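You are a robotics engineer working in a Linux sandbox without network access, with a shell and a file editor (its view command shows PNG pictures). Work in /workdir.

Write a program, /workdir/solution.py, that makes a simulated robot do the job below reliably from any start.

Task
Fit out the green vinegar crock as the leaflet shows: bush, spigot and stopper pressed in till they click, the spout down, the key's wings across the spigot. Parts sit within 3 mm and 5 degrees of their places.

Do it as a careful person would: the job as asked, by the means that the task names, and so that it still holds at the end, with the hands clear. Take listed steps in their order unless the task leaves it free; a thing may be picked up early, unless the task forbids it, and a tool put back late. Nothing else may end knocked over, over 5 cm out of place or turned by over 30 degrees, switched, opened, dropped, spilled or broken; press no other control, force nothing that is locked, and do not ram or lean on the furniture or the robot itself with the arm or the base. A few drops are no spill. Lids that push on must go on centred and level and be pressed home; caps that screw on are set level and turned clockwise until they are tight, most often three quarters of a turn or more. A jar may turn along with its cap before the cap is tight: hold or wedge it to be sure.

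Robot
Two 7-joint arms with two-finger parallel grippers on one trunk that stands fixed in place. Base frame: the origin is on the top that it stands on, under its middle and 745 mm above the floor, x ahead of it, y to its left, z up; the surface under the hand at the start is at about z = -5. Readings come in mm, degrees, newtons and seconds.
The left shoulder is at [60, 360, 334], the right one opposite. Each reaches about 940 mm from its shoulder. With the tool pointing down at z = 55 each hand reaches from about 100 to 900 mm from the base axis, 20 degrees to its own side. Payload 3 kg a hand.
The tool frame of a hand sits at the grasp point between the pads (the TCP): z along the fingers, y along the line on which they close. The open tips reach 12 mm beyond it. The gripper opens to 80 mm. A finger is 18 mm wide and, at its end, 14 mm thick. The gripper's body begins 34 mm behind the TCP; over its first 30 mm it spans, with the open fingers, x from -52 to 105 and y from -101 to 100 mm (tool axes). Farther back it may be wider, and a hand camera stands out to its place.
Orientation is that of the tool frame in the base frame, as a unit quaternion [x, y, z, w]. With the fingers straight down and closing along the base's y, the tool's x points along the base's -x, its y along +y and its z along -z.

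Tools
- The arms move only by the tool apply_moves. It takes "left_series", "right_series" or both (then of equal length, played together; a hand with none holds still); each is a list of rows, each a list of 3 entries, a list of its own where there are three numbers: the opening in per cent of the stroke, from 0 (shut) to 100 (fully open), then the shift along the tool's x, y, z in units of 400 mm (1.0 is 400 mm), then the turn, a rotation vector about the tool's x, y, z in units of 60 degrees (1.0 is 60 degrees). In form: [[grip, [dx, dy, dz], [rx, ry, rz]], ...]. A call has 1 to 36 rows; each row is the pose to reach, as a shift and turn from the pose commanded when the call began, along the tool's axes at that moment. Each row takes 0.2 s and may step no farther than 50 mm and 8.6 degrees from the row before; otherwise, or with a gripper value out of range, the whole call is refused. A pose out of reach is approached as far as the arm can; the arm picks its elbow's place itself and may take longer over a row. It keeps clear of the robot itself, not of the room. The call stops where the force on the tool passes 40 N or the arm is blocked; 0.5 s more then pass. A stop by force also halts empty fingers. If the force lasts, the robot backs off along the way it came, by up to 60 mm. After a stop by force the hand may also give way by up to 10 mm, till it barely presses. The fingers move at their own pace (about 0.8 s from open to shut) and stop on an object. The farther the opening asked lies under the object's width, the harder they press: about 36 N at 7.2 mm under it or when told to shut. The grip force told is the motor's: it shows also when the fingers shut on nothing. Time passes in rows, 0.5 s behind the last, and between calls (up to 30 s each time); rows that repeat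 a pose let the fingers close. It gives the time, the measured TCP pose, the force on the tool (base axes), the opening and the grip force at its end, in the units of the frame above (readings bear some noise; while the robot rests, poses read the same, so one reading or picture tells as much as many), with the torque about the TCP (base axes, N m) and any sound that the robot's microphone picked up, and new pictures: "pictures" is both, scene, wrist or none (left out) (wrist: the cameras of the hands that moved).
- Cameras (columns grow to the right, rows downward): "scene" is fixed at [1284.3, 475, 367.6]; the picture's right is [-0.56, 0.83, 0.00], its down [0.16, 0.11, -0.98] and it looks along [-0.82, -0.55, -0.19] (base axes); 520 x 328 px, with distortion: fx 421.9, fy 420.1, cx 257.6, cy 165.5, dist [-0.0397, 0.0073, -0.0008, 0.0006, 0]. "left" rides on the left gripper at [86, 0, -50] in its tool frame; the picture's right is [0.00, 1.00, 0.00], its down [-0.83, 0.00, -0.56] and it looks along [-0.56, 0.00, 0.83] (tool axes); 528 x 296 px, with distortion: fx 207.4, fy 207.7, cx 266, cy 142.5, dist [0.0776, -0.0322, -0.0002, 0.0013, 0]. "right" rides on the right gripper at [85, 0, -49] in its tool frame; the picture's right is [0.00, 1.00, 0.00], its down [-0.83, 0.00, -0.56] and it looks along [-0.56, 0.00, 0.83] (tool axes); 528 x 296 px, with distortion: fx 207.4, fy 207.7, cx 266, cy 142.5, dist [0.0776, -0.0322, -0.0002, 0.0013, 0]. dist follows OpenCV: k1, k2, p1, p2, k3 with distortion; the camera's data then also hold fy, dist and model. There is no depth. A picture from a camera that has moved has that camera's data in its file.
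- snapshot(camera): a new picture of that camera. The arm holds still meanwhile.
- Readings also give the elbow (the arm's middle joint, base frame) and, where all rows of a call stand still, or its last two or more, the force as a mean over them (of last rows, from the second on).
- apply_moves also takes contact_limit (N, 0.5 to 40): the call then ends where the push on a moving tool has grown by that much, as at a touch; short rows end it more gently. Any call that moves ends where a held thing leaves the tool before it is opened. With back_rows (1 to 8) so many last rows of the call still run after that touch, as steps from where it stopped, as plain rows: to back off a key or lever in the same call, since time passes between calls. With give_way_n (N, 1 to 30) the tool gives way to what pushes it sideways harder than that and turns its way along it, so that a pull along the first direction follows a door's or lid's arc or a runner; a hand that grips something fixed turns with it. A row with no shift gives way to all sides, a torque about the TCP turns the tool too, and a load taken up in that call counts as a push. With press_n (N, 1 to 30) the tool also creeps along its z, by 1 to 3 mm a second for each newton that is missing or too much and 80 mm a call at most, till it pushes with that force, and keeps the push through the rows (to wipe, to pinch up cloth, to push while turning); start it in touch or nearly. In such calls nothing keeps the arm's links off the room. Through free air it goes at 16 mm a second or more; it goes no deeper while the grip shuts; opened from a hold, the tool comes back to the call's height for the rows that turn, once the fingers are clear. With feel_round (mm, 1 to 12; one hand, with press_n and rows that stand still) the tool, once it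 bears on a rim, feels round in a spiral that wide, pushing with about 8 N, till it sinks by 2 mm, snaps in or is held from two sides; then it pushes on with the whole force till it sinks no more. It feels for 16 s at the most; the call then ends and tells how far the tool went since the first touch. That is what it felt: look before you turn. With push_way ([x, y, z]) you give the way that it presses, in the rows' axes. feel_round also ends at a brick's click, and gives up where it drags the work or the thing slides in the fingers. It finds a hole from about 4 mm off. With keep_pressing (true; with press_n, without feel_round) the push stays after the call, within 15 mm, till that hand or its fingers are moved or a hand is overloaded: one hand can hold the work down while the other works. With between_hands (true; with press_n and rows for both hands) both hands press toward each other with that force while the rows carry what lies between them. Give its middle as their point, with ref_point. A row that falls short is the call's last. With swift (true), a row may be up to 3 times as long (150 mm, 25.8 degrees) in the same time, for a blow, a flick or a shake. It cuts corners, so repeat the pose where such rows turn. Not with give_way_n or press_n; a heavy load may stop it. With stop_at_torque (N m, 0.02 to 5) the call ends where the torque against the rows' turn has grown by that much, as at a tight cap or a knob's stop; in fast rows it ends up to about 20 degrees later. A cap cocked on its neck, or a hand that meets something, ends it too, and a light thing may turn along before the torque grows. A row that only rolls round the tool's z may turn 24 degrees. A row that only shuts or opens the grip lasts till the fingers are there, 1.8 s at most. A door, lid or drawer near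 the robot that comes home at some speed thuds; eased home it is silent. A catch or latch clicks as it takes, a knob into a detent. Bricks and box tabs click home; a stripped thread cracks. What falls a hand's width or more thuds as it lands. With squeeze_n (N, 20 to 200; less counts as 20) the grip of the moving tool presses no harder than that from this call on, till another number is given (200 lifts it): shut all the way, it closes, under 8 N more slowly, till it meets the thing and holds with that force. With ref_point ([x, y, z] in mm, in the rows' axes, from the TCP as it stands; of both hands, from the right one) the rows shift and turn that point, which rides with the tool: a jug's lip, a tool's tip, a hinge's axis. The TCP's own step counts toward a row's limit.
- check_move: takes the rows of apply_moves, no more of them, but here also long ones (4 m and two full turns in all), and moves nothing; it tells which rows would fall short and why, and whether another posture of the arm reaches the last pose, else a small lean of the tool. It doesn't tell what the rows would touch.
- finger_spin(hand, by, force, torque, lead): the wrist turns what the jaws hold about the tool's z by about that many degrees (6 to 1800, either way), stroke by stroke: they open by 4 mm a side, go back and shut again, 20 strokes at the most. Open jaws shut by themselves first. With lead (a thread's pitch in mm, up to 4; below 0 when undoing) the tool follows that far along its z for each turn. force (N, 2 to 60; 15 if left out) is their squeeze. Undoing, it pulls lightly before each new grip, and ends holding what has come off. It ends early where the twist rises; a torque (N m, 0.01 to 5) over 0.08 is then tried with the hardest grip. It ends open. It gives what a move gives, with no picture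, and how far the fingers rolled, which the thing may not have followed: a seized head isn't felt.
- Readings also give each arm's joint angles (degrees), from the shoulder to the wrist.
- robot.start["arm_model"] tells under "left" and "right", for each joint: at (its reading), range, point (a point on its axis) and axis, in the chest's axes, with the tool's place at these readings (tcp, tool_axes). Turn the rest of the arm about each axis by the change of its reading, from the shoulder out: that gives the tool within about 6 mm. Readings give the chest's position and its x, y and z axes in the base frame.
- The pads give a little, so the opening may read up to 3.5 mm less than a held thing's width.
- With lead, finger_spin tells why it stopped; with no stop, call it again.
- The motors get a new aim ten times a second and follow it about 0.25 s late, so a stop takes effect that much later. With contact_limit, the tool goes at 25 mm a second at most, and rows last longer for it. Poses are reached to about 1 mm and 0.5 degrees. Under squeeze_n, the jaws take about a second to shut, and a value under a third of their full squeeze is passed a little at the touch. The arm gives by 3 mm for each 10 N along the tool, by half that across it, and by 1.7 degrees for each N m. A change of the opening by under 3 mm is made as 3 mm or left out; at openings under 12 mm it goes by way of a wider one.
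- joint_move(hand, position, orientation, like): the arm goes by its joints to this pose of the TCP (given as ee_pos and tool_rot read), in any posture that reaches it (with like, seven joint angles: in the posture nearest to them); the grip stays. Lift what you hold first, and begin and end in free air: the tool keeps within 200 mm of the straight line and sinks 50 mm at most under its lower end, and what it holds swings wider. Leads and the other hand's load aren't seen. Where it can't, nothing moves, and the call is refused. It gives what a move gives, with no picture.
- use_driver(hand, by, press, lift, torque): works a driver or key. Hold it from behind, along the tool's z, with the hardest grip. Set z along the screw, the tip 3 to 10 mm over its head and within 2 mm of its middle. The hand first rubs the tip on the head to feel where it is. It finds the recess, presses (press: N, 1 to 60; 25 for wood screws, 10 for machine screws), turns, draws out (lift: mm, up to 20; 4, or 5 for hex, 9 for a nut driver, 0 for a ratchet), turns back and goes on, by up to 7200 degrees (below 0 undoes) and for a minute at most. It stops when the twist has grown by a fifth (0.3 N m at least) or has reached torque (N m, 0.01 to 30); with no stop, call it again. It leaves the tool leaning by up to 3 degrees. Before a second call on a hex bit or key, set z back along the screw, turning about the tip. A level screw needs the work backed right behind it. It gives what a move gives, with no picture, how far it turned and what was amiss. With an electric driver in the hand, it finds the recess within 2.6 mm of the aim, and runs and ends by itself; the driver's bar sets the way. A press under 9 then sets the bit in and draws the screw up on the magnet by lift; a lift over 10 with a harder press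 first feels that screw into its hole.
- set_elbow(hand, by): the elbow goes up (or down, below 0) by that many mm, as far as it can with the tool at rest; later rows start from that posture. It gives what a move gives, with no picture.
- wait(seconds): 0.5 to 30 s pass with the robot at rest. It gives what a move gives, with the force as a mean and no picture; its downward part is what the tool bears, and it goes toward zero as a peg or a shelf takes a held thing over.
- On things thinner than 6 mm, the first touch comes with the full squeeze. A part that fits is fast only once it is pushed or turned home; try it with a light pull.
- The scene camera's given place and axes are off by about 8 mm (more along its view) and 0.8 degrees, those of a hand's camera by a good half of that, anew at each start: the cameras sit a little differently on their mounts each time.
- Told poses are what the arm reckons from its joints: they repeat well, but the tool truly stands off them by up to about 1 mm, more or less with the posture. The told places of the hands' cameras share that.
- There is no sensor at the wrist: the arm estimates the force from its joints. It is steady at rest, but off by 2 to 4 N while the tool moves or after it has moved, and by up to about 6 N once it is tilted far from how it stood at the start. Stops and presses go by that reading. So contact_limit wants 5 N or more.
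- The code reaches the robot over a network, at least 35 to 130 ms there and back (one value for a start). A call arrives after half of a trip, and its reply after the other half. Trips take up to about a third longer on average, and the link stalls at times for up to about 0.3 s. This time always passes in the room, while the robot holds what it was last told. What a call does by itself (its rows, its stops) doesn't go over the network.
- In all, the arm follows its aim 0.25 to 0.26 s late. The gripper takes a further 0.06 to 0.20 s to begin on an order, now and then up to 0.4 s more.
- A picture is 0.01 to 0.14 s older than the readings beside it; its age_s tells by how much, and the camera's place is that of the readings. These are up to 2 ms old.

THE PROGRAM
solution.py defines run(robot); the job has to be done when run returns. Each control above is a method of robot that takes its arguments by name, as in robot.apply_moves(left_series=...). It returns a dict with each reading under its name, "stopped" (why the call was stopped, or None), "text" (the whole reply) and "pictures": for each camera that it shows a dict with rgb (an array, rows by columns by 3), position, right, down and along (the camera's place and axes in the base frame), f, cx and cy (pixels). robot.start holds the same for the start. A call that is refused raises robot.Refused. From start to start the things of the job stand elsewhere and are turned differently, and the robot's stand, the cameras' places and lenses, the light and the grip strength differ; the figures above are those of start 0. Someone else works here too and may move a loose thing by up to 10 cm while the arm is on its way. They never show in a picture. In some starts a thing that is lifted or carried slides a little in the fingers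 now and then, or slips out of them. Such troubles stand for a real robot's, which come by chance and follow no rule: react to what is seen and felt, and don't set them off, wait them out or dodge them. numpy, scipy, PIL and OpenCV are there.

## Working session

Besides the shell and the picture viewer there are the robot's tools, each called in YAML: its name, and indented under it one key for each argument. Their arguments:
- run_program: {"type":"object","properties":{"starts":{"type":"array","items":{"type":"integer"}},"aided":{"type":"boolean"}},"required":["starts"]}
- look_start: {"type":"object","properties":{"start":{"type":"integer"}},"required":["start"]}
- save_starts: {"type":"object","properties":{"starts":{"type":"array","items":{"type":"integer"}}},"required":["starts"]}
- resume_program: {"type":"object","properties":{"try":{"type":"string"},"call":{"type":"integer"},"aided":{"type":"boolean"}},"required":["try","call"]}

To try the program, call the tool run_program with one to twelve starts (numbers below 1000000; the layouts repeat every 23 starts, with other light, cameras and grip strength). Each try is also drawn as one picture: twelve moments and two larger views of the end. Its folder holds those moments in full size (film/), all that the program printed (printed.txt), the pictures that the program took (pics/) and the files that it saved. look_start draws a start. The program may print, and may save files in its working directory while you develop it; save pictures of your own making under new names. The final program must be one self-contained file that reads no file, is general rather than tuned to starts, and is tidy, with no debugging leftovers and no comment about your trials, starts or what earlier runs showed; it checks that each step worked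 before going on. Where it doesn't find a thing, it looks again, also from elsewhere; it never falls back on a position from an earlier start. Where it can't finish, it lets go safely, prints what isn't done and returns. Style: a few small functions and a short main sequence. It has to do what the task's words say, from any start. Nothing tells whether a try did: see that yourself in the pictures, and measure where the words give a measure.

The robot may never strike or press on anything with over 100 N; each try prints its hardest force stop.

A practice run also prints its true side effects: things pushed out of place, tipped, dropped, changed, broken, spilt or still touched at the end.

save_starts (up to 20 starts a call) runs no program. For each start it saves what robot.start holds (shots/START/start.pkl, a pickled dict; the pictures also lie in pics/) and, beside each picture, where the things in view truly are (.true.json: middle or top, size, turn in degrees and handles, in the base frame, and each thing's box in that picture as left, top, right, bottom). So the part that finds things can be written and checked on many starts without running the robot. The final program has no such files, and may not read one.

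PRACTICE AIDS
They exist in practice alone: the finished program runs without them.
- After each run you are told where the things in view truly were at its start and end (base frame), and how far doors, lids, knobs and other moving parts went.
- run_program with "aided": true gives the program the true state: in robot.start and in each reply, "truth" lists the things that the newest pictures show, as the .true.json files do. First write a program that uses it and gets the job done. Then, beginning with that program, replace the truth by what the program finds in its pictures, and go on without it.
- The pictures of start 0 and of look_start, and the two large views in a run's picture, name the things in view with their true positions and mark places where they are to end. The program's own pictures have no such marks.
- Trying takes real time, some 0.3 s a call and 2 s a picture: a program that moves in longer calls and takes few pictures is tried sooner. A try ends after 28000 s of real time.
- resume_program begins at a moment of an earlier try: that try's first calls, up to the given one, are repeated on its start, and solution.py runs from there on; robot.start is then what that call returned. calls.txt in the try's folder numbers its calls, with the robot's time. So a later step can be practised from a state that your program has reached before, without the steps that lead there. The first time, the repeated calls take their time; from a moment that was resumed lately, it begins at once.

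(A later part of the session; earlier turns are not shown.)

View /workdir/runs/002_start1/pics/000_scene.png

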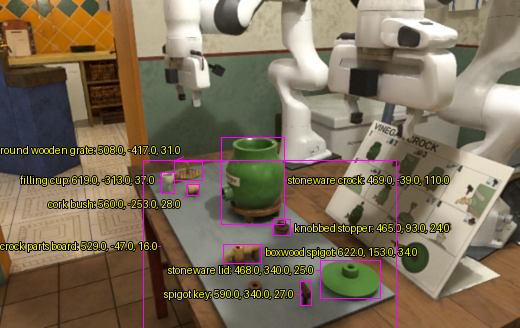

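```bash
cd /workdir && mkdir -p tools v && cat > tools/mont.py <<'EOF'
import sys, cv2, numpy as np
def montage(ims, cols, scale=1.0, labels=None):
    ims=[cv2.resize(i,None,fx=scale,fy=scale,interpolation=cv2.INTER_CUBIC if scale>1 else cv2.INTER_AREA) for i in ims]
    h=max(i.shape[0] for i in ims); w=max(i.shape[1] for i in ims)
    rows=(len(ims)+cols-1)//cols
    out=np.zeros((rows*h,cols*w,3),np.uint8)
    for k,i in enumerate(ims):
        r,c=divmod(k,cols); out[r*h:r*h+i.shape[0],c*w:c*w+i.shape[1]]=i
        if labels: cv2.putText(out,str(labels[k]),(c*w+4,r*h+14),0,0.5,(0,255,255),1)
    return out
if __name__=='__main__':
    out,cols,scale=sys.argv[1],int(sys.argv[2]),float(sys.argv[3])
    fs=sys.argv[4:]
    cv2.imwrite(out,montage([cv2.imread(f) for f in fs],cols,scale,[f.split('/')[-1] for f in fs]))
EOF
python3 - <<'EOF'
import pickle,cv2,json,sys,numpy as np
sys.path.insert(0,'tools')
from mont import montage
ims=[]
for s in range(26):
    d=pickle.load(open(f'shots/{s}/start.pkl','rb'))
    ims.append(d['pictures']['scene']['rgb'][:,:,::-1].copy())
    p=d['pictures']['scene']
    print(s,p['position'],p['along'],p['f'],p['rgb'].shape,d['pictures']['left']['f'],d['pictures']['left']['rgb'].shape,d['left_ee_pos'],d['right_ee_pos'])
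cv2.imwrite('v/m1.png',montage(ims[:12],3,1,range(12)))
cv2.imwrite('v/m2.png',montage(ims[12:24],3,1,range(12,24)))
T={}
for s in range(26):
    for c in ['scene','left','right']:
        for t in json.load(open(f'shots/{s}/pics/000_{c}.true.json'))['things']:
            T.setdefault(t['name'],{})[s]=t
for n,v in T.items():
    print(n)
    for s,t in v.items(): print('  ',s,{k:x for k,x in t.items() if k not in('name','box')})
EOF
```

```text
0 [1284.3  475.   367.6] [-0.8153 -0.5469 -0.1903] 421.9 (328, 520, 3) 207.4 (296, 528, 3) [518.5, 316.0, 390.6] [590.6, -146.0, 439.1]
1 [981.8 794.5 519.9] [-0.5062 -0.7774 -0.3733] 385.6 (328, 520, 3) 207.4 (296, 528, 3) [536.1, 429.5, 385.2] [595.5, -148.6, 336.8]
2 [1546.9  826.2  517.3] [-0.7552 -0.6096 -0.2408] 421.9 (328, 520, 3) 207.4 (296, 528, 3) [461.7, 279.2, 421.0] [652.8, -125.8, 443.2]
3 [1459.1  861.4  505.4] [-0.7049 -0.6659 -0.2443] 421.9 (328, 520, 3) 207.4 (296, 528, 3) [472.2, 307.3, 350.5] [579.0, -160.0, 436.3]
4 [1395.    35.9  379.4] [-0.9786  0.0394 -0.2021] 420.3 (328, 520, 3) 207.4 (296, 528, 3) [408.3, 383.1, 367.2] [511.8, -67.6, 399.4]
5 [1673.6  531.9  681.8] [-0.8674 -0.3038 -0.3941] 421.9 (328, 520, 3) 207.4 (296, 528, 3) [445.5, 326.7, 354.3] [553.7, -113.5, 385.1]
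6 [1379.   123.   539.5] [-0.922  -0.0117 -0.3871] 394.0 (328, 520, 3) 207.4 (296, 528, 3) [491.3, 465.8, 340.3] [481.0, -66.1, 381.9]
7 [1342.2  381.4  615.5] [-0.8354 -0.2829 -0.4713] 370.1 (328, 520, 3) 207.4 (296, 528, 3) [576.5, 373.1, 340.2] [478.8, -76.8, 423.3]
8 [1751.2  257.2  623.5] [-0.9443 -0.1141 -0.3088] 421.9 (328, 520, 3) 207.4 (296, 528, 3) [526.4, 387.5, 367.6] [482.6, -48.4, 423.0]
9 [1085.9  671.4  613.8] [-0.6132 -0.6272 -0.4801] 356.9 (328, 520, 3) 207.4 (296, 528, 3) [493.2, 313.6, 428.2] [515.2, -82.9, 425.6]
10 [1072.7  614.8  441.9] [-0.5852 -0.7554 -0.2949] 388.0 (328, 520, 3) 207.4 (296, 528, 3) [601.2, 125.5, 414.2] [557.1, -323.9, 338.6]
11 [1324.6  435.8  574.7] [-0.8297 -0.3813 -0.4077] 405.4 (328, 520, 3) 207.4 (296, 528, 3) [527.3, 385.2, 337.8] [625.2, -177.3, 355.9]
12 [1032.9 -941.5  517. ] [-0.4539  0.8237 -0.3398] 421.9 (328, 520, 3) 207.4 (296, 528, 3) [549.3, 257.1, 378.1] [579.6, -219.6, 343.4]
13 [1262.4  709.6  633.3] [-0.7093 -0.5489 -0.4423] 412.5 (328, 520, 3) 207.4 (296, 528, 3) [442.3, 371.7, 388.8] [601.8, -72.7, 352.5]
14 [1186.6  510.2  550.6] [-0.6735 -0.6419 -0.3665] 424.7 (328, 520, 3) 207.4 (296, 528, 3) [503.9, 133.9, 446.1] [600.3, -306.8, 393.4]
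15 [1328.4  486.4  553.1] [-0.794  -0.4741 -0.3804] 413.8 (328, 520, 3) 207.4 (296, 528, 3) [567.8, 355.5, 397.3] [567.3, -96.7, 413.7]
16 [1428.9  208.1  456.6] [-0.9543 -0.0588 -0.293 ] 412.8 (328, 520, 3) 207.4 (296, 528, 3) [531.9, 440.1, 395.7] [532.0, -31.2, 399.6]
17 [1034.6  574.6  624.1] [-0.5406 -0.6965 -0.4718] 372.1 (328, 520, 3) 207.4 (296, 528, 3) [591.5, 148.5, 416.9] [493.8, -297.3, 398.5]
18 [1483.9  705.5  603.5] [-0.7564 -0.5805 -0.3015] 421.9 (328, 520, 3) 207.4 (296, 528, 3) [577.1, 210.7, 433.6] [577.1, -303.7, 368.6]
19 [1265.   409.   436.7] [-0.8764 -0.3739 -0.3037] 366.8 (328, 520, 3) 207.4 (296, 528, 3) [485.3, 360.8, 361.5] [508.9, -133.5, 410.4]
20 [ 501.  -869.2  456.8] [-0.0258  0.9472 -0.3197] 369.5 (328, 520, 3) 207.4 (296, 528, 3) [469.6, 378.7, 409.8] [485.0, -16.8, 389.1]
21 [ 244.1 -831.4  560.8] [ 0.2438  0.8496 -0.4676] 331.0 (328, 520, 3) 207.4 (296, 528, 3) [552.9, 284.2, 368.7] [671.2, -185.4, 355.6]
22 [1165.1  544.7  642.7] [-0.6782 -0.5483 -0.4893] 374.4 (328, 520, 3) 207.4 (296, 528, 3) [562.0, 247.6, 416.0] [660.8, -229.0, 358.8]
23 [1439.2  729.4  685.6] [-0.7114 -0.5897 -0.3823] 421.9 (328, 520, 3) 207.4 (296, 528, 3) [499.2, 318.2, 438.7] [577.5, -214.7, 377.6]
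24 [1179.9  664.5  502.9] [-0.685  -0.6462 -0.3364] 413.7 (328, 520, 3) 207.4 (296, 528, 3) [569.3, 378.1, 361.4] [520.3, -147.0, 385.8]
25 [1185.   673.5  501.9] [-0.6681 -0.6612 -0.3413] 399.8 (328, 520, 3) 207.4 (296, 528, 3) [559.3, 288.7, 438.9] [541.4, -173.6, 391.6]
spigot key
   0 {'centre': [576.0, 303.0, 29.0], 'size': [38.0, 16.0, 44.0], 'yaw': 93.0, 'tilt': 0, 'foot_top_z': [7.0, 51.0]}
   1 {'centre': [590.0, 340.0, 27.0], 'size': [38.0, 16.0, 44.0], 'yaw': 74.0, 'tilt': 0, 'foot_top_z': [5.0, 49.0]}
   2 {'centre': [703.0, 221.0, 32.0], 'size': [38.0, 16.0, 44.0], 'yaw': 36.0, 'tilt': 0, 'foot_top_z': [10.0, 54.0]}
   3 {'centre': [631.0, 295.0, 27.0], 'size': [38.0, 16.0, 44.0], 'yaw': 114.0, 'tilt': 0, 'foot_top_z': [5.0, 49.0]}
   4 {'centre': [558.0, 337.0, 31.0], 'size': [38.0, 16.0, 44.0], 'yaw': -153.0, 'tilt': 0, 'foot_top_z': [9.0, 53.0]}
   5 {'centre': [697.0, 156.0, 33.0], 'size': [38.0, 16.0, 44.0], 'yaw': -12.0, 'tilt': 0, 'foot_top_z': [11.0, 55.0]}
   6 {'centre': [607.0, 220.0, 25.0], 'size': [38.0, 16.0, 44.0], 'yaw': -122.0, 'tilt': 0, 'foot_top_z': [3.0, 47.0]}
   7 {'centre': [789.0, 246.0, 26.0], 'size': [38.0, 16.0, 44.0], 'yaw': 175.0, 'tilt': 0, 'foot_top_z': [4.0, 48.0]}
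   8 {'centre': [658.0, 201.0, 32.0], 'size': [38.0, 16.0, 44.0], 'yaw': -10.0, 'tilt': 0, 'foot_top_z': [10.0, 54.0]}
   9 {'centre': [446.0, 245.0, 26.0], 'size': [38.0, 16.0, 44.0], 'yaw': 128.0, 'tilt': 0, 'foot_top_z': [4.0, 48.0]}
   10 {'centre': [462.0, 87.0, 30.0], 'size': [38.0, 16.0, 44.0], 'yaw': 168.0, 'tilt': 0, 'foot_top_z': [8.0, 52.0]}
   11 {'centre': [753.0, 121.0, 31.0], 'size': [38.0, 16.0, 44.0], 'yaw': -146.0, 'tilt': 0, 'foot_top_z': [9.0, 53.0]}
   12 {'centre': [703.0, 177.0, 24.0], 'size': [38.0, 16.0, 44.0], 'yaw': -99.0, 'tilt': 0, 'foot_top_z': [2.0, 46.0]}
   13 {'centre': [710.0, 346.0, 32.0], 'size': [38.0, 16.0, 44.0], 'yaw': 51.0, 'tilt': 0, 'foot_top_z': [10.0, 54.0]}
   14 {'centre': [617.0, 66.0, 34.0], 'size': [38.0, 16.0, 44.0], 'yaw': 9.0, 'tilt': 0, 'foot_top_z': [12.0, 56.0]}
   15 {'centre': [736.0, 192.0, 28.0], 'size': [38.0, 16.0, 44.0], 'yaw': 24.0, 'tilt': 0, 'foot_top_z': [6.0, 50.0]}
   16 {'centre': [619.0, 411.0, 28.0], 'size': [38.0, 16.0, 44.0], 'yaw': 129.0, 'tilt': 0, 'foot_top_z': [6.0, 50.0]}
   17 {'centre': [609.0, 131.0, 32.0], 'size': [38.0, 16.0, 44.0], 'yaw': -134.0, 'tilt': 0, 'foot_top_z': [10.0, 54.0]}
   18 {'centre': [437.0, 74.0, 29.0], 'size': [38.0, 16.0, 44.0], 'yaw': 145.0, 'tilt': 0, 'foot_top_z': [7.0, 51.0]}
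   19 {'centre': [671.0, 126.0, 31.0], 'size': [38.0, 16.0, 44.0], 'yaw': -138.0, 'tilt': 0, 'foot_top_z': [9.0, 53.0]}
   20 {'centre': [572.0, 322.0, 33.0], 'size': [38.0, 16.0, 44.0], 'yaw': -109.0, 'tilt': 0, 'foot_top_z': [11.0, 55.0]}
   21 {'centre': [773.0, 118.0, 27.0], 'size': [38.0, 16.0, 44.0], 'yaw': -159.0, 'tilt': 0, 'foot_top_z': [5.0, 49.0]}
   22 {'centre': [691.0, 236.0, 32.0], 'size': [38.0, 16.0, 44.0], 'yaw': -109.0, 'tilt': 0, 'foot_top_z': [10.0, 54.0]}
   23 {'centre': [576.0, 303.0, 34.0], 'size': [38.0, 16.0, 44.0], 'yaw': 93.0, 'tilt': 0, 'foot_top_z': [12.0, 56.0]}
   24 {'centre': [590.0, 340.0, 28.0], 'size': [38.0, 16.0, 44.0], 'yaw': 74.0, 'tilt': 0, 'foot_top_z': [6.0, 50.0]}
   25 {'centre': [703.0, 221.0, 30.0], 'size': [38.0, 16.0, 44.0], 'yaw': 36.0, 'tilt': 0, 'foot_top_z': [8.0, 52.0]}
round wooden grate
   0 {'centre': [306.0, -332.0, 33.0], 'size': [96.0, 96.0, 52.0], 'yaw': 91.0, 'tilt': 0, 'foot_top_z': [7.0, 59.0]}
   1 {'centre': [508.0, -417.0, 31.0], 'size': [96.0, 96.0, 52.0], 'yaw': 69.0, 'tilt': 0, 'foot_top_z': [5.0, 57.0]}
   2 {'centre': [298.0, -404.0, 36.0], 'size': [96.0, 96.0, 52.0], 'yaw': 151.0, 'tilt': 0, 'foot_top_z': [10.0, 62.0]}
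   3 {'centre': [326.0, -362.0, 31.0], 'size': [96.0, 96.0, 52.0], 'yaw': 0.0, 'tilt': 0, 'foot_top_z': [5.0, 57.0]}
   4 {'centre': [136.0, -98.0, 35.0], 'size': [96.0, 96.0, 52.0], 'yaw': 59.0, 'tilt': 0, 'foot_top_z': [9.0, 61.0]}
   6 {'centre': [304.0, -288.0, 29.0], 'size': [96.0, 96.0, 52.0], 'yaw': 173.0, 'tilt': 0, 'foot_top_z': [3.0, 55.0]}
   7 {'centre': [291.0, -349.0, 30.0], 'size': [96.0, 96.0, 52.0], 'yaw': 26.0, 'tilt': 0, 'foot_top_z': [4.0, 56.0]}
   8 {'centre': [135.0, -122.0, 36.0], 'size': [96.0, 96.0, 52.0], 'yaw': -179.0, 'tilt': 0, 'foot_top_z': [10.0, 62.0]}
   9 {'centre': [569.0, -336.0, 30.0], 'size': [96.0, 96.0, 52.0], 'yaw': -10.0, 'tilt': 0, 'foot_top_z': [4.0, 56.0]}
   10 {'centre': [434.0, -630.0, 34.0], 'size': [96.0, 96.0, 52.0], 'yaw': -94.0, 'tilt': 0, 'foot_top_z': [8.0, 60.0]}
   11 {'centre': [157.0, -192.0, 35.0], 'size': [96.0, 96.0, 52.0], 'yaw': 124.0, 'tilt': 0, 'foot_top_z': [9.0, 61.0]}
   12 {'centre': [387.0, -326.0, 28.0], 'size': [96.0, 96.0, 52.0], 'yaw': 119.0, 'tilt': 0, 'foot_top_z': [2.0, 54.0]}
   13 {'centre': [521.0, -418.0, 36.0], 'size': [96.0, 96.0, 52.0], 'yaw': -52.0, 'tilt': 0, 'foot_top_z': [10.0, 62.0]}
   14 {'centre': [375.0, -595.0, 38.0], 'size': [96.0, 96.0, 52.0], 'yaw': -46.0, 'tilt': 0, 'foot_top_z': [12.0, 64.0]}
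   15 {'centre': [320.0, -291.0, 32.0], 'size': [96.0, 96.0, 52.0], 'yaw': -14.0, 'tilt': 0, 'foot_top_z': [6.0, 58.0]}
   16 {'centre': [58.0, -114.0, 32.0], 'size': [96.0, 96.0, 52.0], 'yaw': -129.0, 'tilt': 0, 'foot_top_z': [6.0, 58.0]}
   17 {'centre': [427.0, -481.0, 36.0], 'size': [96.0, 96.0, 52.0], 'yaw': 126.0, 'tilt': 0, 'foot_top_z': [10.0, 62.0]}
   18 {'centre': [272.0, -544.0, 33.0], 'size': [96.0, 96.0, 52.0], 'yaw': 129.0, 'tilt': 0, 'foot_top_z': [7.0, 59.0]}
   19 {'centre': [106.0, -225.0, 35.0], 'size': [96.0, 96.0, 52.0], 'yaw': -48.0, 'tilt': 0, 'foot_top_z': [9.0, 61.0]}
   20 {'centre': [230.0, -77.0, 37.0], 'size': [96.0, 96.0, 52.0], 'yaw': -172.0, 'tilt': 0, 'foot_top_z': [11.0, 63.0]}
   21 {'centre': [155.0, -90.0, 31.0], 'size': [96.0, 96.0, 52.0], 'yaw': -107.0, 'tilt': 0, 'foot_top_z': [5.0, 57.0]}
   22 {'centre': [456.0, -517.0, 36.0], 'size': [96.0, 96.0, 52.0], 'yaw': 45.0, 'tilt': 0, 'foot_top_z': [10.0, 62.0]}
   23 {'centre': [306.0, -332.0, 38.0], 'size': [96.0, 96.0, 52.0], 'yaw': 91.0, 'tilt': 0, 'foot_top_z': [12.0, 64.0]}
   24 {'centre': [508.0, -417.0, 32.0], 'size': [96.0, 96.0, 52.0], 'yaw': 69.0, 'tilt': 0, 'foot_top_z': [6.0, 58.0]}
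   25 {'centre': [298.0, -404.0, 34.0], 'size': [96.0, 96.0, 52.0], 'yaw': 151.0, 'tilt': 0, 'foot_top_z': [8.0, 60.0]}
stoneware lid
   0 {'centre': [466.0, 279.0, 27.0], 'size': [122.0, 122.0, 40.0], 'yaw': -28.0, 'tilt': 0, 'foot_top_z': [7.0, 47.0]}
   1 {'centre': [468.0, 340.0, 25.0], 'size': [122.0, 122.0, 40.0], 'yaw': 82.0, 'tilt': 0, 'foot_top_z': [5.0, 45.0]}
   2 {'centre': [580.0, 283.0, 30.0], 'size': [122.0, 122.0, 40.0], 'yaw': -126.0, 'tilt': 0, 'foot_top_z': [10.0, 50.0]}
   3 {'centre': [493.0, 315.0, 25.0], 'size': [122.0, 122.0, 40.0], 'yaw': -11.0, 'tilt': 0, 'foot_top_z': [5.0, 45.0]}
   4 {'centre': [684.0, 281.0, 29.0], 'size': [122.0, 122.0, 40.0], 'yaw': -135.0, 'tilt': 0, 'foot_top_z': [9.0, 49.0]}
   5 {'centre': [821.0, 194.0, 31.0], 'size': [122.0, 122.0, 40.0], 'yaw': 132.0, 'tilt': 0, 'foot_top_z': [11.0, 51.0]}
   6 {'centre': [674.0, 372.0, 23.0], 'size': [122.0, 122.0, 40.0], 'yaw': -166.0, 'tilt': 0, 'foot_top_z': [3.0, 43.0]}
   7 {'centre': [653.0, 318.0, 24.0], 'size': [122.0, 122.0, 40.0], 'yaw': 150.0, 'tilt': 0, 'foot_top_z': [4.0, 44.0]}
   8 {'centre': [605.0, 376.0, 30.0], 'size': [122.0, 122.0, 40.0], 'yaw': -49.0, 'tilt': 0, 'foot_top_z': [10.0, 50.0]}
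   9 {'centre': [522.0, 353.0, 24.0], 'size': [122.0, 122.0, 40.0], 'yaw': -173.0, 'tilt': 0, 'foot_top_z': [4.0, 44.0]}
   10 {'centre': [488.0, 215.0, 28.0], 'size': [122.0, 122.0, 40.0], 'yaw': -116.0, 'tilt': 0, 'foot_top_z': [8.0, 48.0]}
   11 {'centre': [621.0, 311.0, 29.0], 'size': [122.0, 122.0, 40.0], 'yaw': -124.0, 'tilt': 0, 'foot_top_z': [9.0, 49.0]}
   12 {'centre': [543.0, 241.0, 22.0], 'size': [122.0, 122.0, 40.0], 'yaw': -104.0, 'tilt': 0, 'foot_top_z': [2.0, 42.0]}
   13 {'centre': [503.0, 440.0, 30.0], 'size': [122.0, 122.0, 40.0], 'yaw': 54.0, 'tilt': 0, 'foot_top_z': [10.0, 50.0]}
   14 {'centre': [457.0, 185.0, 32.0], 'size': [122.0, 122.0, 40.0], 'yaw': -23.0, 'tilt': 0, 'foot_top_z': [12.0, 52.0]}
   15 {'centre': [516.0, 349.0, 26.0], 'size': [122.0, 122.0, 40.0], 'yaw': -140.0, 'tilt': 0, 'foot_top_z': [6.0, 46.0]}
   16 {'centre': [700.0, 323.0, 26.0], 'size': [122.0, 122.0, 40.0], 'yaw': -109.0, 'tilt': 0, 'foot_top_z': [6.0, 46.0]}
   17 {'centre': [437.0, 204.0, 30.0], 'size': [122.0, 122.0, 40.0], 'yaw': -128.0, 'tilt': 0, 'foot_top_z': [10.0, 50.0]}
   18 {'centre': [451.0, 204.0, 27.0], 'size': [122.0, 122.0, 40.0], 'yaw': -44.0, 'tilt': 0, 'foot_top_z': [7.0, 47.0]}
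   19 {'centre': [681.0, 248.0, 29.0], 'size': [122.0, 122.0, 40.0], 'yaw': 40.0, 'tilt': 0, 'foot_top_z': [9.0, 49.0]}
   20 {'centre': [729.0, 350.0, 31.0], 'size': [122.0, 122.0, 40.0], 'yaw': -104.0, 'tilt': 0, 'foot_top_z': [11.0, 51.0]}
   21 {'centre': [763.0, 269.0, 25.0], 'size': [122.0, 122.0, 40.0], 'yaw': -100.0, 'tilt': 0, 'foot_top_z': [5.0, 45.0]}
   22 {'centre': [524.0, 267.0, 30.0], 'size': [122.0, 122.0, 40.0], 'yaw': 164.0, 'tilt': 0, 'foot_top_z': [10.0, 50.0]}
   23 {'centre': [466.0, 279.0, 32.0], 'size': [122.0, 122.0, 40.0], 'yaw': -28.0, 'tilt': 0, 'foot_top_z': [12.0, 52.0]}
   24 {'centre': [468.0, 340.0, 26.0], 'size': [122.0, 122.0, 40.0], 'yaw': 82.0, 'tilt': 0, 'foot_top_z': [6.0, 46.0]}
   25 {'centre': [580.0, 283.0, 28.0], 'size': [122.0, 122.0, 40.0], 'yaw': -126.0, 'tilt': 0, 'foot_top_z': [8.0, 48.0]}
filling cup
   0 {'centre': [474.0, -417.0, 39.0], 'size': [42.0, 42.0, 64.0], 'yaw': -120.0, 'tilt': 0, 'foot_top_z': [7.0, 71.0]}
   1 {'centre': [619.0, -313.0, 37.0], 'size': [42.0, 42.0, 64.0], 'yaw': 158.0, 'tilt': 0, 'foot_top_z': [5.0, 69.0]}
   2 {'centre': [568.0, -386.0, 42.0], 'size': [42.0, 42.0, 64.0], 'yaw': 22.0, 'tilt': 0, 'foot_top_z': [10.0, 74.0]}
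   3 {'centre': [417.0, -389.0, 37.0], 'size': [42.0, 42.0, 64.0], 'yaw': -79.0, 'tilt': 0, 'foot_top_z': [5.0, 69.0]}
   4 {'centre': [210.0, -184.0, 41.0], 'size': [42.0, 42.0, 64.0], 'yaw': -34.0, 'tilt': 0, 'foot_top_z': [9.0, 73.0]}
   5 {'centre': [298.0, -307.0, 43.0], 'size': [42.0, 42.0, 64.0], 'yaw': -143.0, 'tilt': 0, 'foot_top_z': [11.0, 75.0]}
   6 {'centre': [113.0, -44.0, 35.0], 'size': [42.0, 42.0, 64.0], 'yaw': -90.0, 'tilt': 0, 'foot_top_z': [3.0, 67.0]}
   7 {'centre': [225.0, -100.0, 36.0], 'size': [42.0, 42.0, 64.0], 'yaw': -56.0, 'tilt': 0, 'foot_top_z': [4.0, 68.0]}
   8 {'centre': [223.0, -256.0, 42.0], 'size': [42.0, 42.0, 64.0], 'yaw': 56.0, 'tilt': 0, 'foot_top_z': [10.0, 74.0]}
   9 {'centre': [239.0, -388.0, 36.0], 'size': [42.0, 42.0, 64.0], 'yaw': 99.0, 'tilt': 0, 'foot_top_z': [4.0, 68.0]}
   10 {'centre': [583.0, -626.0, 40.0], 'size': [42.0, 42.0, 64.0], 'yaw': -20.0, 'tilt': 0, 'foot_top_z': [8.0, 72.0]}
   11 {'centre': [314.0, -225.0, 41.0], 'size': [42.0, 42.0, 64.0], 'yaw': 156.0, 'tilt': 0, 'foot_top_z': [9.0, 73.0]}
   12 {'centre': [373.0, -453.0, 34.0], 'size': [42.0, 42.0, 64.0], 'yaw': -17.0, 'tilt': 0, 'foot_top_z': [2.0, 66.0]}
   13 {'centre': [307.0, -262.0, 42.0], 'size': [42.0, 42.0, 64.0], 'yaw': 36.0, 'tilt': 0, 'foot_top_z': [10.0, 74.0]}
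   14 {'centre': [555.0, -628.0, 44.0], 'size': [42.0, 42.0, 64.0], 'yaw': 18.0, 'tilt': 0, 'foot_top_z': [12.0, 76.0]}
   15 {'centre': [443.0, -422.0, 38.0], 'size': [42.0, 42.0, 64.0], 'yaw': -10.0, 'tilt': 0, 'foot_top_z': [6.0, 70.0]}
   16 {'centre': [241.0, -210.0, 38.0], 'size': [42.0, 42.0, 64.0], 'yaw': -118.0, 'tilt': 0, 'foot_top_z': [6.0, 70.0]}
   17 {'centre': [381.0, -618.0, 42.0], 'size': [42.0, 42.0, 64.0], 'yaw': -56.0, 'tilt': 0, 'foot_top_z': [10.0, 74.0]}
   18 {'centre': [412.0, -404.0, 39.0], 'size': [42.0, 42.0, 64.0], 'yaw': 3.0, 'tilt': 0, 'foot_top_z': [7.0, 71.0]}
< truncated lines 127-154 >
...': [32.0, 32.0, 34.0], 'yaw': 41.0, 'tilt': 90, 'foot_top_z': [15.0, 47.0]}
   20 {'centre': [332.0, -153.0, 33.0], 'size': [32.0, 32.0, 34.0], 'yaw': 41.0, 'tilt': 90, 'foot_top_z': [17.0, 49.0]}
   21 {'centre': [336.0, -177.0, 27.0], 'size': [32.0, 32.0, 34.0], 'yaw': 44.0, 'tilt': 90, 'foot_top_z': [11.0, 44.0]}
   22 {'centre': [483.0, -289.0, 32.0], 'size': [32.0, 32.0, 34.0], 'yaw': 77.0, 'tilt': 90, 'foot_top_z': [16.0, 48.0]}
   23 {'centre': [518.0, -313.0, 34.0], 'size': [32.0, 32.0, 34.0], 'yaw': 81.0, 'tilt': 90, 'foot_top_z': [18.0, 50.0]}
   24 {'centre': [560.0, -253.0, 28.0], 'size': [32.0, 32.0, 34.0], 'yaw': 83.0, 'tilt': 90, 'foot_top_z': [12.0, 45.0]}
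   25 {'centre': [527.0, -267.0, 31.0], 'size': [32.0, 32.0, 34.0], 'yaw': 78.0, 'tilt': 90, 'foot_top_z': [14.0, 47.0]}
boxwood spigot
   0 {'centre': [591.0, 90.0, 35.0], 'size': [25.0, 35.0, 93.0], 'yaw': 81.0, 'tilt': 90, 'foot_top_z': [18.0, 53.0]}
   1 {'centre': [622.0, 153.0, 34.0], 'size': [25.0, 35.0, 93.0], 'yaw': 83.0, 'tilt': 90, 'foot_top_z': [17.0, 51.0]}
   2 {'centre': [620.0, 132.0, 39.0], 'size': [25.0, 35.0, 93.0], 'yaw': 78.0, 'tilt': 90, 'foot_top_z': [22.0, 56.0]}
   3 {'centre': [622.0, 141.0, 34.0], 'size': [25.0, 35.0, 93.0], 'yaw': 83.0, 'tilt': 90, 'foot_top_z': [17.0, 51.0]}
   4 {'centre': [644.0, 113.0, 37.0], 'size': [25.0, 35.0, 93.0], 'yaw': 42.0, 'tilt': 90, 'foot_top_z': [20.0, 55.0]}
   5 {'centre': [658.0, 93.0, 40.0], 'size': [25.0, 35.0, 93.0], 'yaw': 39.0, 'tilt': 90, 'foot_top_z': [22.0, 57.0]}
   6 {'centre': [632.0, 139.0, 32.0], 'size': [25.0, 35.0, 93.0], 'yaw': 44.0, 'tilt': 90, 'foot_top_z': [15.0, 49.0]}
   7 {'centre': [633.0, 167.0, 33.0], 'size': [25.0, 35.0, 93.0], 'yaw': 56.0, 'tilt': 90, 'foot_top_z': [16.0, 50.0]}
   8 {'centre': [616.0, 124.0, 38.0], 'size': [25.0, 35.0, 93.0], 'yaw': 47.0, 'tilt': 90, 'foot_top_z': [21.0, 56.0]}
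   9 {'centre': [603.0, 110.0, 32.0], 'size': [25.0, 35.0, 93.0], 'yaw': 76.0, 'tilt': 90, 'foot_top_z': [15.0, 50.0]}
   10 {'centre': [589.0, 4.0, 37.0], 'size': [25.0, 35.0, 93.0], 'yaw': 88.0, 'tilt': 90, 'foot_top_z': [19.0, 54.0]}
   11 {'centre': [660.0, 109.0, 37.0], 'size': [25.0, 35.0, 93.0], 'yaw': 45.0, 'tilt': 90, 'foot_top_z': [20.0, 55.0]}
   12 {'centre': [599.0, 133.0, 31.0], 'size': [25.0, 35.0, 93.0], 'yaw': 78.0, 'tilt': 90, 'foot_top_z': [14.0, 48.0]}
   13 {'centre': [603.0, 216.0, 39.0], 'size': [25.0, 35.0, 93.0], 'yaw': 82.0, 'tilt': 90, 'foot_top_z': [21.0, 56.0]}
   14 {'centre': [577.0, 10.0, 41.0], 'size': [25.0, 35.0, 93.0], 'yaw': 89.0, 'tilt': 90, 'foot_top_z': [23.0, 58.0]}
   15 {'centre': [621.0, 142.0, 35.0], 'size': [25.0, 35.0, 93.0], 'yaw': 75.0, 'tilt': 90, 'foot_top_z': [18.0, 52.0]}
   16 {'centre': [578.0, 181.0, 35.0], 'size': [25.0, 35.0, 93.0], 'yaw': 52.0, 'tilt': 90, 'foot_top_z': [17.0, 52.0]}
   17 {'centre': [576.0, -8.0, 39.0], 'size': [25.0, 35.0, 93.0], 'yaw': 86.0, 'tilt': 90, 'foot_top_z': [22.0, 56.0]}
   18 {'centre': [575.0, 24.0, 36.0], 'size': [25.0, 35.0, 93.0], 'yaw': 78.0, 'tilt': 90, 'foot_top_z': [18.0, 53.0]}
   19 {'centre': [653.0, 79.0, 38.0], 'size': [25.0, 35.0, 93.0], 'yaw': 41.0, 'tilt': 90, 'foot_top_z': [20.0, 55.0]}
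   20 {'centre': [649.0, 107.0, 40.0], 'size': [25.0, 35.0, 93.0], 'yaw': 41.0, 'tilt': 90, 'foot_top_z': [23.0, 57.0]}
   21 {'centre': [638.0, 101.0, 34.0], 'size': [25.0, 35.0, 93.0], 'yaw': 44.0, 'tilt': 90, 'foot_top_z': [17.0, 51.0]}
   22 {'centre': [587.0, 108.0, 39.0], 'size': [25.0, 35.0, 93.0], 'yaw': 77.0, 'tilt': 90, 'foot_top_z': [21.0, 56.0]}
   23 {'centre': [591.0, 90.0, 41.0], 'size': [25.0, 35.0, 93.0], 'yaw': 81.0, 'tilt': 90, 'foot_top_z': [23.0, 58.0]}
   24 {'centre': [622.0, 153.0, 35.0], 'size': [25.0, 35.0, 93.0], 'yaw': 83.0, 'tilt': 90, 'foot_top_z': [18.0, 52.0]}
   25 {'centre': [620.0, 132.0, 37.0], 'size': [25.0, 35.0, 93.0], 'yaw': 78.0, 'tilt': 90, 'foot_top_z': [20.0, 54.0]}
knobbed stopper
   0 {'centre': [367.0, 80.0, 25.0], 'size': [42.0, 42.0, 37.0], 'yaw': 140.0, 'tilt': 0, 'foot_top_z': [7.0, 44.0]}
   1 {'centre': [465.0, 93.0, 24.0], 'size': [42.0, 42.0, 37.0], 'yaw': 118.0, 'tilt': 0, 'foot_top_z': [5.0, 42.0]}
   2 {'centre': [410.0, 133.0, 29.0], 'size': [42.0, 42.0, 37.0], 'yaw': -89.0, 'tilt': 0, 'foot_top_z': [10.0, 47.0]}
   3 {'centre': [420.0, 180.0, 24.0], 'size': [42.0, 42.0, 37.0], 'yaw': -144.0, 'tilt': 0, 'foot_top_z': [5.0, 42.0]}
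   4 {'centre': [452.0, 223.0, 27.0], 'size': [42.0, 42.0, 37.0], 'yaw': -116.0, 'tilt': 0, 'foot_top_z': [9.0, 46.0]}
   5 {'centre': [549.0, 156.0, 30.0], 'size': [42.0, 42.0, 37.0], 'yaw': 49.0, 'tilt': 0, 'foot_top_z': [11.0, 48.0]}
   6 {'centre': [516.0, 260.0, 22.0], 'size': [42.0, 42.0, 37.0], 'yaw': -153.0, 'tilt': 0, 'foot_top_z': [3.0, 40.0]}
   7 {'centre': [496.0, 269.0, 23.0], 'size': [42.0, 42.0, 37.0], 'yaw': 13.0, 'tilt': 0, 'foot_top_z': [4.0, 41.0]}
   8 {'centre': [425.0, 235.0, 28.0], 'size': [42.0, 42.0, 37.0], 'yaw': 19.0, 'tilt': 0, 'foot_top_z': [10.0, 47.0]}
   9 {'centre': [474.0, 130.0, 22.0], 'size': [42.0, 42.0, 37.0], 'yaw': -169.0, 'tilt': 0, 'foot_top_z': [4.0, 41.0]}
   10 {'centre': [386.0, -16.0, 26.0], 'size': [42.0, 42.0, 37.0], 'yaw': -41.0, 'tilt': 0, 'foot_top_z': [8.0, 45.0]}
   11 {'centre': [534.0, 227.0, 27.0], 'size': [42.0, 42.0, 37.0], 'yaw': 85.0, 'tilt': 0, 'foot_top_z': [9.0, 46.0]}
   12 {'centre': [356.0, -159.0, 21.0], 'size': [42.0, 42.0, 37.0], 'yaw': -39.0, 'tilt': 0, 'foot_top_z': [2.0, 39.0]}
   13 {'centre': [388.0, 185.0, 28.0], 'size': [42.0, 42.0, 37.0], 'yaw': -7.0, 'tilt': 0, 'foot_top_z': [10.0, 47.0]}
   14 {'centre': [437.0, 32.0, 30.0], 'size': [42.0, 42.0, 37.0], 'yaw': 152.0, 'tilt': 0, 'foot_top_z': [12.0, 49.0]}
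   15 {'centre': [430.0, 189.0, 25.0], 'size': [42.0, 42.0, 37.0], 'yaw': -167.0, 'tilt': 0, 'foot_top_z': [6.0, 43.0]}
   16 {'centre': [424.0, 280.0, 25.0], 'size': [42.0, 42.0, 37.0], 'yaw': 12.0, 'tilt': 0, 'foot_top_z': [6.0, 43.0]}
   17 {'centre': [402.0, 2.0, 29.0], 'size': [42.0, 42.0, 37.0], 'yaw': -20.0, 'tilt': 0, 'foot_top_z': [10.0, 47.0]}
   18 {'centre': [420.0, -32.0, 25.0], 'size': [42.0, 42.0, 37.0], 'yaw': -6.0, 'tilt': 0, 'foot_top_z': [7.0, 44.0]}
   19 {'centre': [482.0, 149.0, 27.0], 'size': [42.0, 42.0, 37.0], 'yaw': -101.0, 'tilt': 0, 'foot_top_z': [9.0, 46.0]}
   20 {'centre': [519.0, 264.0, 30.0], 'size': [42.0, 42.0, 37.0], 'yaw': -34.0, 'tilt': 0, 'foot_top_z': [11.0, 48.0]}
   21 {'centre': [496.0, 126.0, 24.0], 'size': [42.0, 42.0, 37.0], 'yaw': -33.0, 'tilt': 0, 'foot_top_z': [5.0, 42.0]}
   22 {'centre': [447.0, 84.0, 29.0], 'size': [42.0, 42.0, 37.0], 'yaw': 22.0, 'tilt': 0, 'foot_top_z': [10.0, 47.0]}
   23 {'centre': [367.0, 80.0, 30.0], 'size': [42.0, 42.0, 37.0], 'yaw': 140.0, 'tilt': 0, 'foot_top_z': [12.0, 49.0]}
   24 {'centre': [465.0, 93.0, 25.0], 'size': [42.0, 42.0, 37.0], 'yaw': 118.0, 'tilt': 0, 'foot_top_z': [6.0, 43.0]}
   25 {'centre': [410.0, 133.0, 27.0], 'size': [42.0, 42.0, 37.0], 'yaw': -89.0, 'tilt': 0, 'foot_top_z': [8.0, 45.0]}
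stoneware crock
   0 {'centre': [433.0, -98.0, 112.0], 'size': [162.0, 210.0, 177.0], 'yaw': 81.0, 'tilt': 90, 'foot_top_z': [7.0, 217.0]}
   1 {'centre': [469.0, -39.0, 110.0], 'size': [162.0, 210.0, 177.0], 'yaw': 83.0, 'tilt': 90, 'foot_top_z': [5.0, 215.0]}
   2 {'centre': [453.0, -47.0, 115.0], 'size': [162.0, 210.0, 177.0], 'yaw': 78.0, 'tilt': 90, 'foot_top_z': [10.0, 220.0]}
   3 {'centre': [470.0, -51.0, 110.0], 'size': [162.0, 210.0, 177.0], 'yaw': 83.0, 'tilt': 90, 'foot_top_z': [5.0, 215.0]}
   4 {'centre': [403.0, 67.0, 114.0], 'size': [162.0, 210.0, 177.0], 'yaw': 42.0, 'tilt': 90, 'foot_top_z': [9.0, 219.0]}
   5 {'centre': [415.0, 59.0, 116.0], 'size': [162.0, 210.0, 177.0], 'yaw': 39.0, 'tilt': 90, 'foot_top_z': [11.0, 221.0]}
   6 {'centre': [393.0, 84.0, 108.0], 'size': [162.0, 210.0, 177.0], 'yaw': 44.0, 'tilt': 90, 'foot_top_z': [3.0, 213.0]}
   7 {'centre': [410.0, 65.0, 109.0], 'size': [162.0, 210.0, 177.0], 'yaw': 56.0, 'tilt': 90, 'foot_top_z': [4.0, 214.0]}
   8 {'centre': [381.0, 57.0, 115.0], 'size': [162.0, 210.0, 177.0], 'yaw': 47.0, 'tilt': 90, 'foot_top_z': [10.0, 220.0]}
   9 {'centre': [427.0, -62.0, 109.0], 'size': [162.0, 210.0, 177.0], 'yaw': 76.0, 'tilt': 90, 'foot_top_z': [4.0, 214.0]}
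   10 {'centre': [454.0, -201.0, 113.0], 'size': [162.0, 210.0, 177.0], 'yaw': 88.0, 'tilt': 90, 'foot_top_z': [8.0, 218.0]}
   11 {'centre': [422.0, 50.0, 114.0], 'size': [162.0, 210.0, 177.0], 'yaw': 45.0, 'tilt': 90, 'foot_top_z': [9.0, 219.0]}
   12 {'centre': [431.0, -47.0, 107.0], 'size': [162.0, 210.0, 177.0], 'yaw': 78.0, 'tilt': 90, 'foot_top_z': [2.0, 212.0]}
   13 {'centre': [450.0, 25.0, 115.0], 'size': [162.0, 210.0, 177.0], 'yaw': 82.0, 'tilt': 90, 'foot_top_z': [10.0, 220.0]}
   14 {'centre': [445.0, -197.0, 117.0], 'size': [162.0, 210.0, 177.0], 'yaw': 89.0, 'tilt': 90, 'foot_top_z': [12.0, 222.0]}
   15 {'centre': [446.0, -30.0, 111.0], 'size': [162.0, 210.0, 177.0], 'yaw': 75.0, 'tilt': 90, 'foot_top_z': [6.0, 216.0]}
   16 {'centre': [349.0, 93.0, 111.0], 'size': [162.0, 210.0, 177.0], 'yaw': 52.0, 'tilt': 90, 'foot_top_z': [6.0, 216.0]}
   17 {'centre': [436.0, -210.0, 115.0], 'size': [162.0, 210.0, 177.0], 'yaw': 86.0, 'tilt': 90, 'foot_top_z': [10.0, 220.0]}
   18 {'centre': [406.0, -154.0, 112.0], 'size': [162.0, 210.0, 177.0], 'yaw': 78.0, 'tilt': 90, 'foot_top_z': [7.0, 217.0]}
   19 {'centre': [411.0, 35.0, 114.0], 'size': [162.0, 210.0, 177.0], 'yaw': 41.0, 'tilt': 90, 'foot_top_z': [9.0, 219.0]}
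   20 {'centre': [407.0, 66.0, 116.0], 'size': [162.0, 210.0, 177.0], 'yaw': 41.0, 'tilt': 90, 'foot_top_z': [11.0, 221.0]}
   21 {'centre': [399.0, 47.0, 110.0], 'size': [162.0, 210.0, 177.0], 'yaw': 44.0, 'tilt': 90, 'foot_top_z': [5.0, 215.0]}
   22 {'centre': [415.0, -67.0, 115.0], 'size': [162.0, 210.0, 177.0], 'yaw': 77.0, 'tilt': 90, 'foot_top_z': [10.0, 220.0]}
   23 {'centre': [433.0, -98.0, 117.0], 'size': [162.0, 210.0, 177.0], 'yaw': 81.0, 'tilt': 90, 'foot_top_z': [12.0, 222.0]}
   24 {'centre': [469.0, -39.0, 111.0], 'size': [162.0, 210.0, 177.0], 'yaw': 83.0, 'tilt': 90, 'foot_top_z': [6.0, 216.0]}
   25 {'centre': [453.0, -47.0, 113.0], 'size': [162.0, 210.0, 177.0], 'yaw': 78.0, 'tilt': 90, 'foot_top_z': [8.0, 218.0]}
leaflet
   0 {'centre': [223.0, 199.0, 127.0], 'size': [420.0, 193.0, 265.0], 'yaw': 78.0, 'tilt': 0, 'foot_top_z': [-5.0, 260.0]}
   2 {'centre': [280.0, 243.0, 131.0], 'size': [420.0, 193.0, 265.0], 'yaw': 80.0, 'tilt': 0, 'foot_top_z': [-2.0, 263.0]}
   3 {'centre': [229.0, 221.0, 126.0], 'size': [420.0, 193.0, 265.0], 'yaw': 77.0, 'tilt': 0, 'foot_top_z': [-7.0, 259.0]}
   4 {'centre': [392.0, 465.0, 129.0], 'size': [420.0, 193.0, 265.0], 'yaw': 38.0, 'tilt': 0, 'foot_top_z': [-3.0, 262.0]}
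   5 {'centre': [476.0, 470.0, 132.0], 'size': [420.0, 193.0, 265.0], 'yaw': 49.0, 'tilt': 0, 'foot_top_z': [-1.0, 264.0]}
   6 {'centre': [396.0, 476.0, 124.0], 'size': [420.0, 193.0, 265.0], 'yaw': 47.0, 'tilt': 0, 'foot_top_z': [-9.0, 257.0]}
   7 {'centre': [342.0, 426.0, 125.0], 'size': [420.0, 193.0, 265.0], 'yaw': 53.0, 'tilt': 0, 'foot_top_z': [-8.0, 258.0]}
   8 {'centre': [428.0, 476.0, 130.0], 'size': [420.0, 193.0, 265.0], 'yaw': 46.0, 'tilt': 0, 'foot_top_z': [-2.0, 263.0]}
   9 {'centre': [245.0, 299.0, 124.0], 'size': [420.0, 193.0, 265.0], 'yaw': 82.0, 'tilt': 0, 'foot_top_z': [-8.0, 257.0]}
   11 {'centre': [448.0, 423.0, 129.0], 'size': [420.0, 193.0, 265.0], 'yaw': 46.0, 'tilt': 0, 'foot_top_z': [-3.0, 262.0]}
   12 {'centre': [243.0, 262.0, 123.0], 'size': [420.0, 193.0, 265.0], 'yaw': 78.0, 'tilt': 0, 'foot_top_z': [-10.0, 256.0]}
   13 {'centre': [252.0, 373.0, 131.0], 'size': [420.0, 193.0, 265.0], 'yaw': 87.0, 'tilt': 0, 'foot_top_z': [-2.0, 263.0]}
   16 {'centre': [364.0, 516.0, 127.0], 'size': [420.0, 193.0, 265.0], 'yaw': 52.0, 'tilt': 0, 'foot_top_z': [-6.0, 259.0]}
   19 {'centre': [384.0, 425.0, 129.0], 'size': [420.0, 193.0, 265.0], 'yaw': 34.0, 'tilt': 0, 'foot_top_z': [-3.0, 262.0]}
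   20 {'centre': [411.0, 436.0, 132.0], 'size': [420.0, 193.0, 265.0], 'yaw': 56.0, 'tilt': 0, 'foot_top_z': [-1.0, 264.0]}
   21 {'centre': [397.0, 474.0, 126.0], 'size': [420.0, 193.0, 265.0], 'yaw': 30.0, 'tilt': 0, 'foot_top_z': [-7.0, 259.0]}
crock parts board
   1 {'centre': [529.0, -47.0, 16.0], 'size': [900.0, 340.0, 45.0], 'yaw': 83.0, 'tilt': 0, 'foot_top_z': [-7.0, 38.0]}
   4 {'centre': [443.0, 22.0, 19.0], 'size': [900.0, 340.0, 45.0], 'yaw': 42.0, 'tilt': 0, 'foot_top_z': [-3.0, 42.0]}
   5 {'centre': [453.0, 12.0, 22.0], 'size': [900.0, 340.0, 45.0], 'yaw': 39.0, 'tilt': 0, 'foot_top_z': [-1.0, 44.0]}
   6 {'centre': [435.0, 41.0, 14.0], 'size': [900.0, 340.0, 45.0], 'yaw': 44.0, 'tilt': 0, 'foot_top_z': [-9.0, 36.0]}
   7 {'centre': [460.0, 31.0, 15.0], 'size': [900.0, 340.0, 45.0], 'yaw': 56.0, 'tilt': 0, 'foot_top_z': [-8.0, 37.0]}
   8 {'centre': [425.0, 15.0, 20.0], 'size': [900.0, 340.0, 45.0], 'yaw': 47.0, 'tilt': 0, 'foot_top_z': [-2.0, 43.0]}
   9 {'centre': [486.0, -77.0, 14.0], 'size': [900.0, 340.0, 45.0], 'yaw': 76.0, 'tilt': 0, 'foot_top_z': [-8.0, 37.0]}
   10 {'centre': [514.0, -203.0, 18.0], 'size': [900.0, 340.0, 45.0], 'yaw': 88.0, 'tilt': 0, 'foot_top_z': [-4.0, 41.0]}
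   11 {'centre': [465.0, 7.0, 19.0], 'size': [900.0, 340.0, 45.0], 'yaw': 45.0, 'tilt': 0, 'foot_top_z': [-3.0, 42.0]}
   12 {'centre': [491.0, -59.0, 13.0], 'size': [900.0, 340.0, 45.0], 'yaw': 78.0, 'tilt': 0, 'foot_top_z': [-10.0, 35.0]}
   13 {'centre': [510.0, 17.0, 20.0], 'size': [900.0, 340.0, 45.0], 'yaw': 82.0, 'tilt': 0, 'foot_top_z': [-2.0, 43.0]}
   14 {'centre': [505.0, -198.0, 22.0], 'size': [900.0, 340.0, 45.0], 'yaw': 89.0, 'tilt': 0, 'foot_top_z': [0.0, 45.0]}
   15 {'centre': [505.0, -45.0, 17.0], 'size': [900.0, 340.0, 45.0], 'yaw': 75.0, 'tilt': 0, 'foot_top_z': [-6.0, 39.0]}
   16 {'centre': [396.0, 56.0, 17.0], 'size': [900.0, 340.0, 45.0], 'yaw': 52.0, 'tilt': 0, 'foot_top_z': [-6.0, 39.0]}
   17 {'centre': [497.0, -214.0, 21.0], 'size': [900.0, 340.0, 45.0], 'yaw': 86.0, 'tilt': 0, 'foot_top_z': [-2.0, 43.0]}
   18 {'centre': [465.0, -167.0, 17.0], 'size': [900.0, 340.0, 45.0], 'yaw': 78.0, 'tilt': 0, 'foot_top_z': [-5.0, 40.0]}
   19 {'centre': [451.0, -10.0, 19.0], 'size': [900.0, 340.0, 45.0], 'yaw': 41.0, 'tilt': 0, 'foot_top_z': [-3.0, 42.0]}
   20 {'centre': [446.0, 20.0, 22.0], 'size': [900.0, 340.0, 45.0], 'yaw': 41.0, 'tilt': 0, 'foot_top_z': [-1.0, 44.0]}
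   22 {'centre': [474.0, -81.0, 21.0], 'size': [900.0, 340.0, 45.0], 'yaw': 77.0, 'tilt': 0, 'foot_top_z': [-2.0, 43.0]}
   23 {'centre': [493.0, -107.0, 22.0], 'size': [900.0, 340.0, 45.0], 'yaw': 81.0, 'tilt': 0, 'foot_top_z': [0.0, 45.0]}
   24 {'centre': [529.0, -47.0, 17.0], 'size': [900.0, 340.0, 45.0], 'yaw': 83.0, 'tilt': 0, 'foot_top_z': [-6.0, 39.0]}
   25 {'centre': [512.0, -60.0, 19.0], 'size': [900.0, 340.0, 45.0], 'yaw': 78.0, 'tilt': 0, 'foot_top_z': [-4.0, 41.0]}
```

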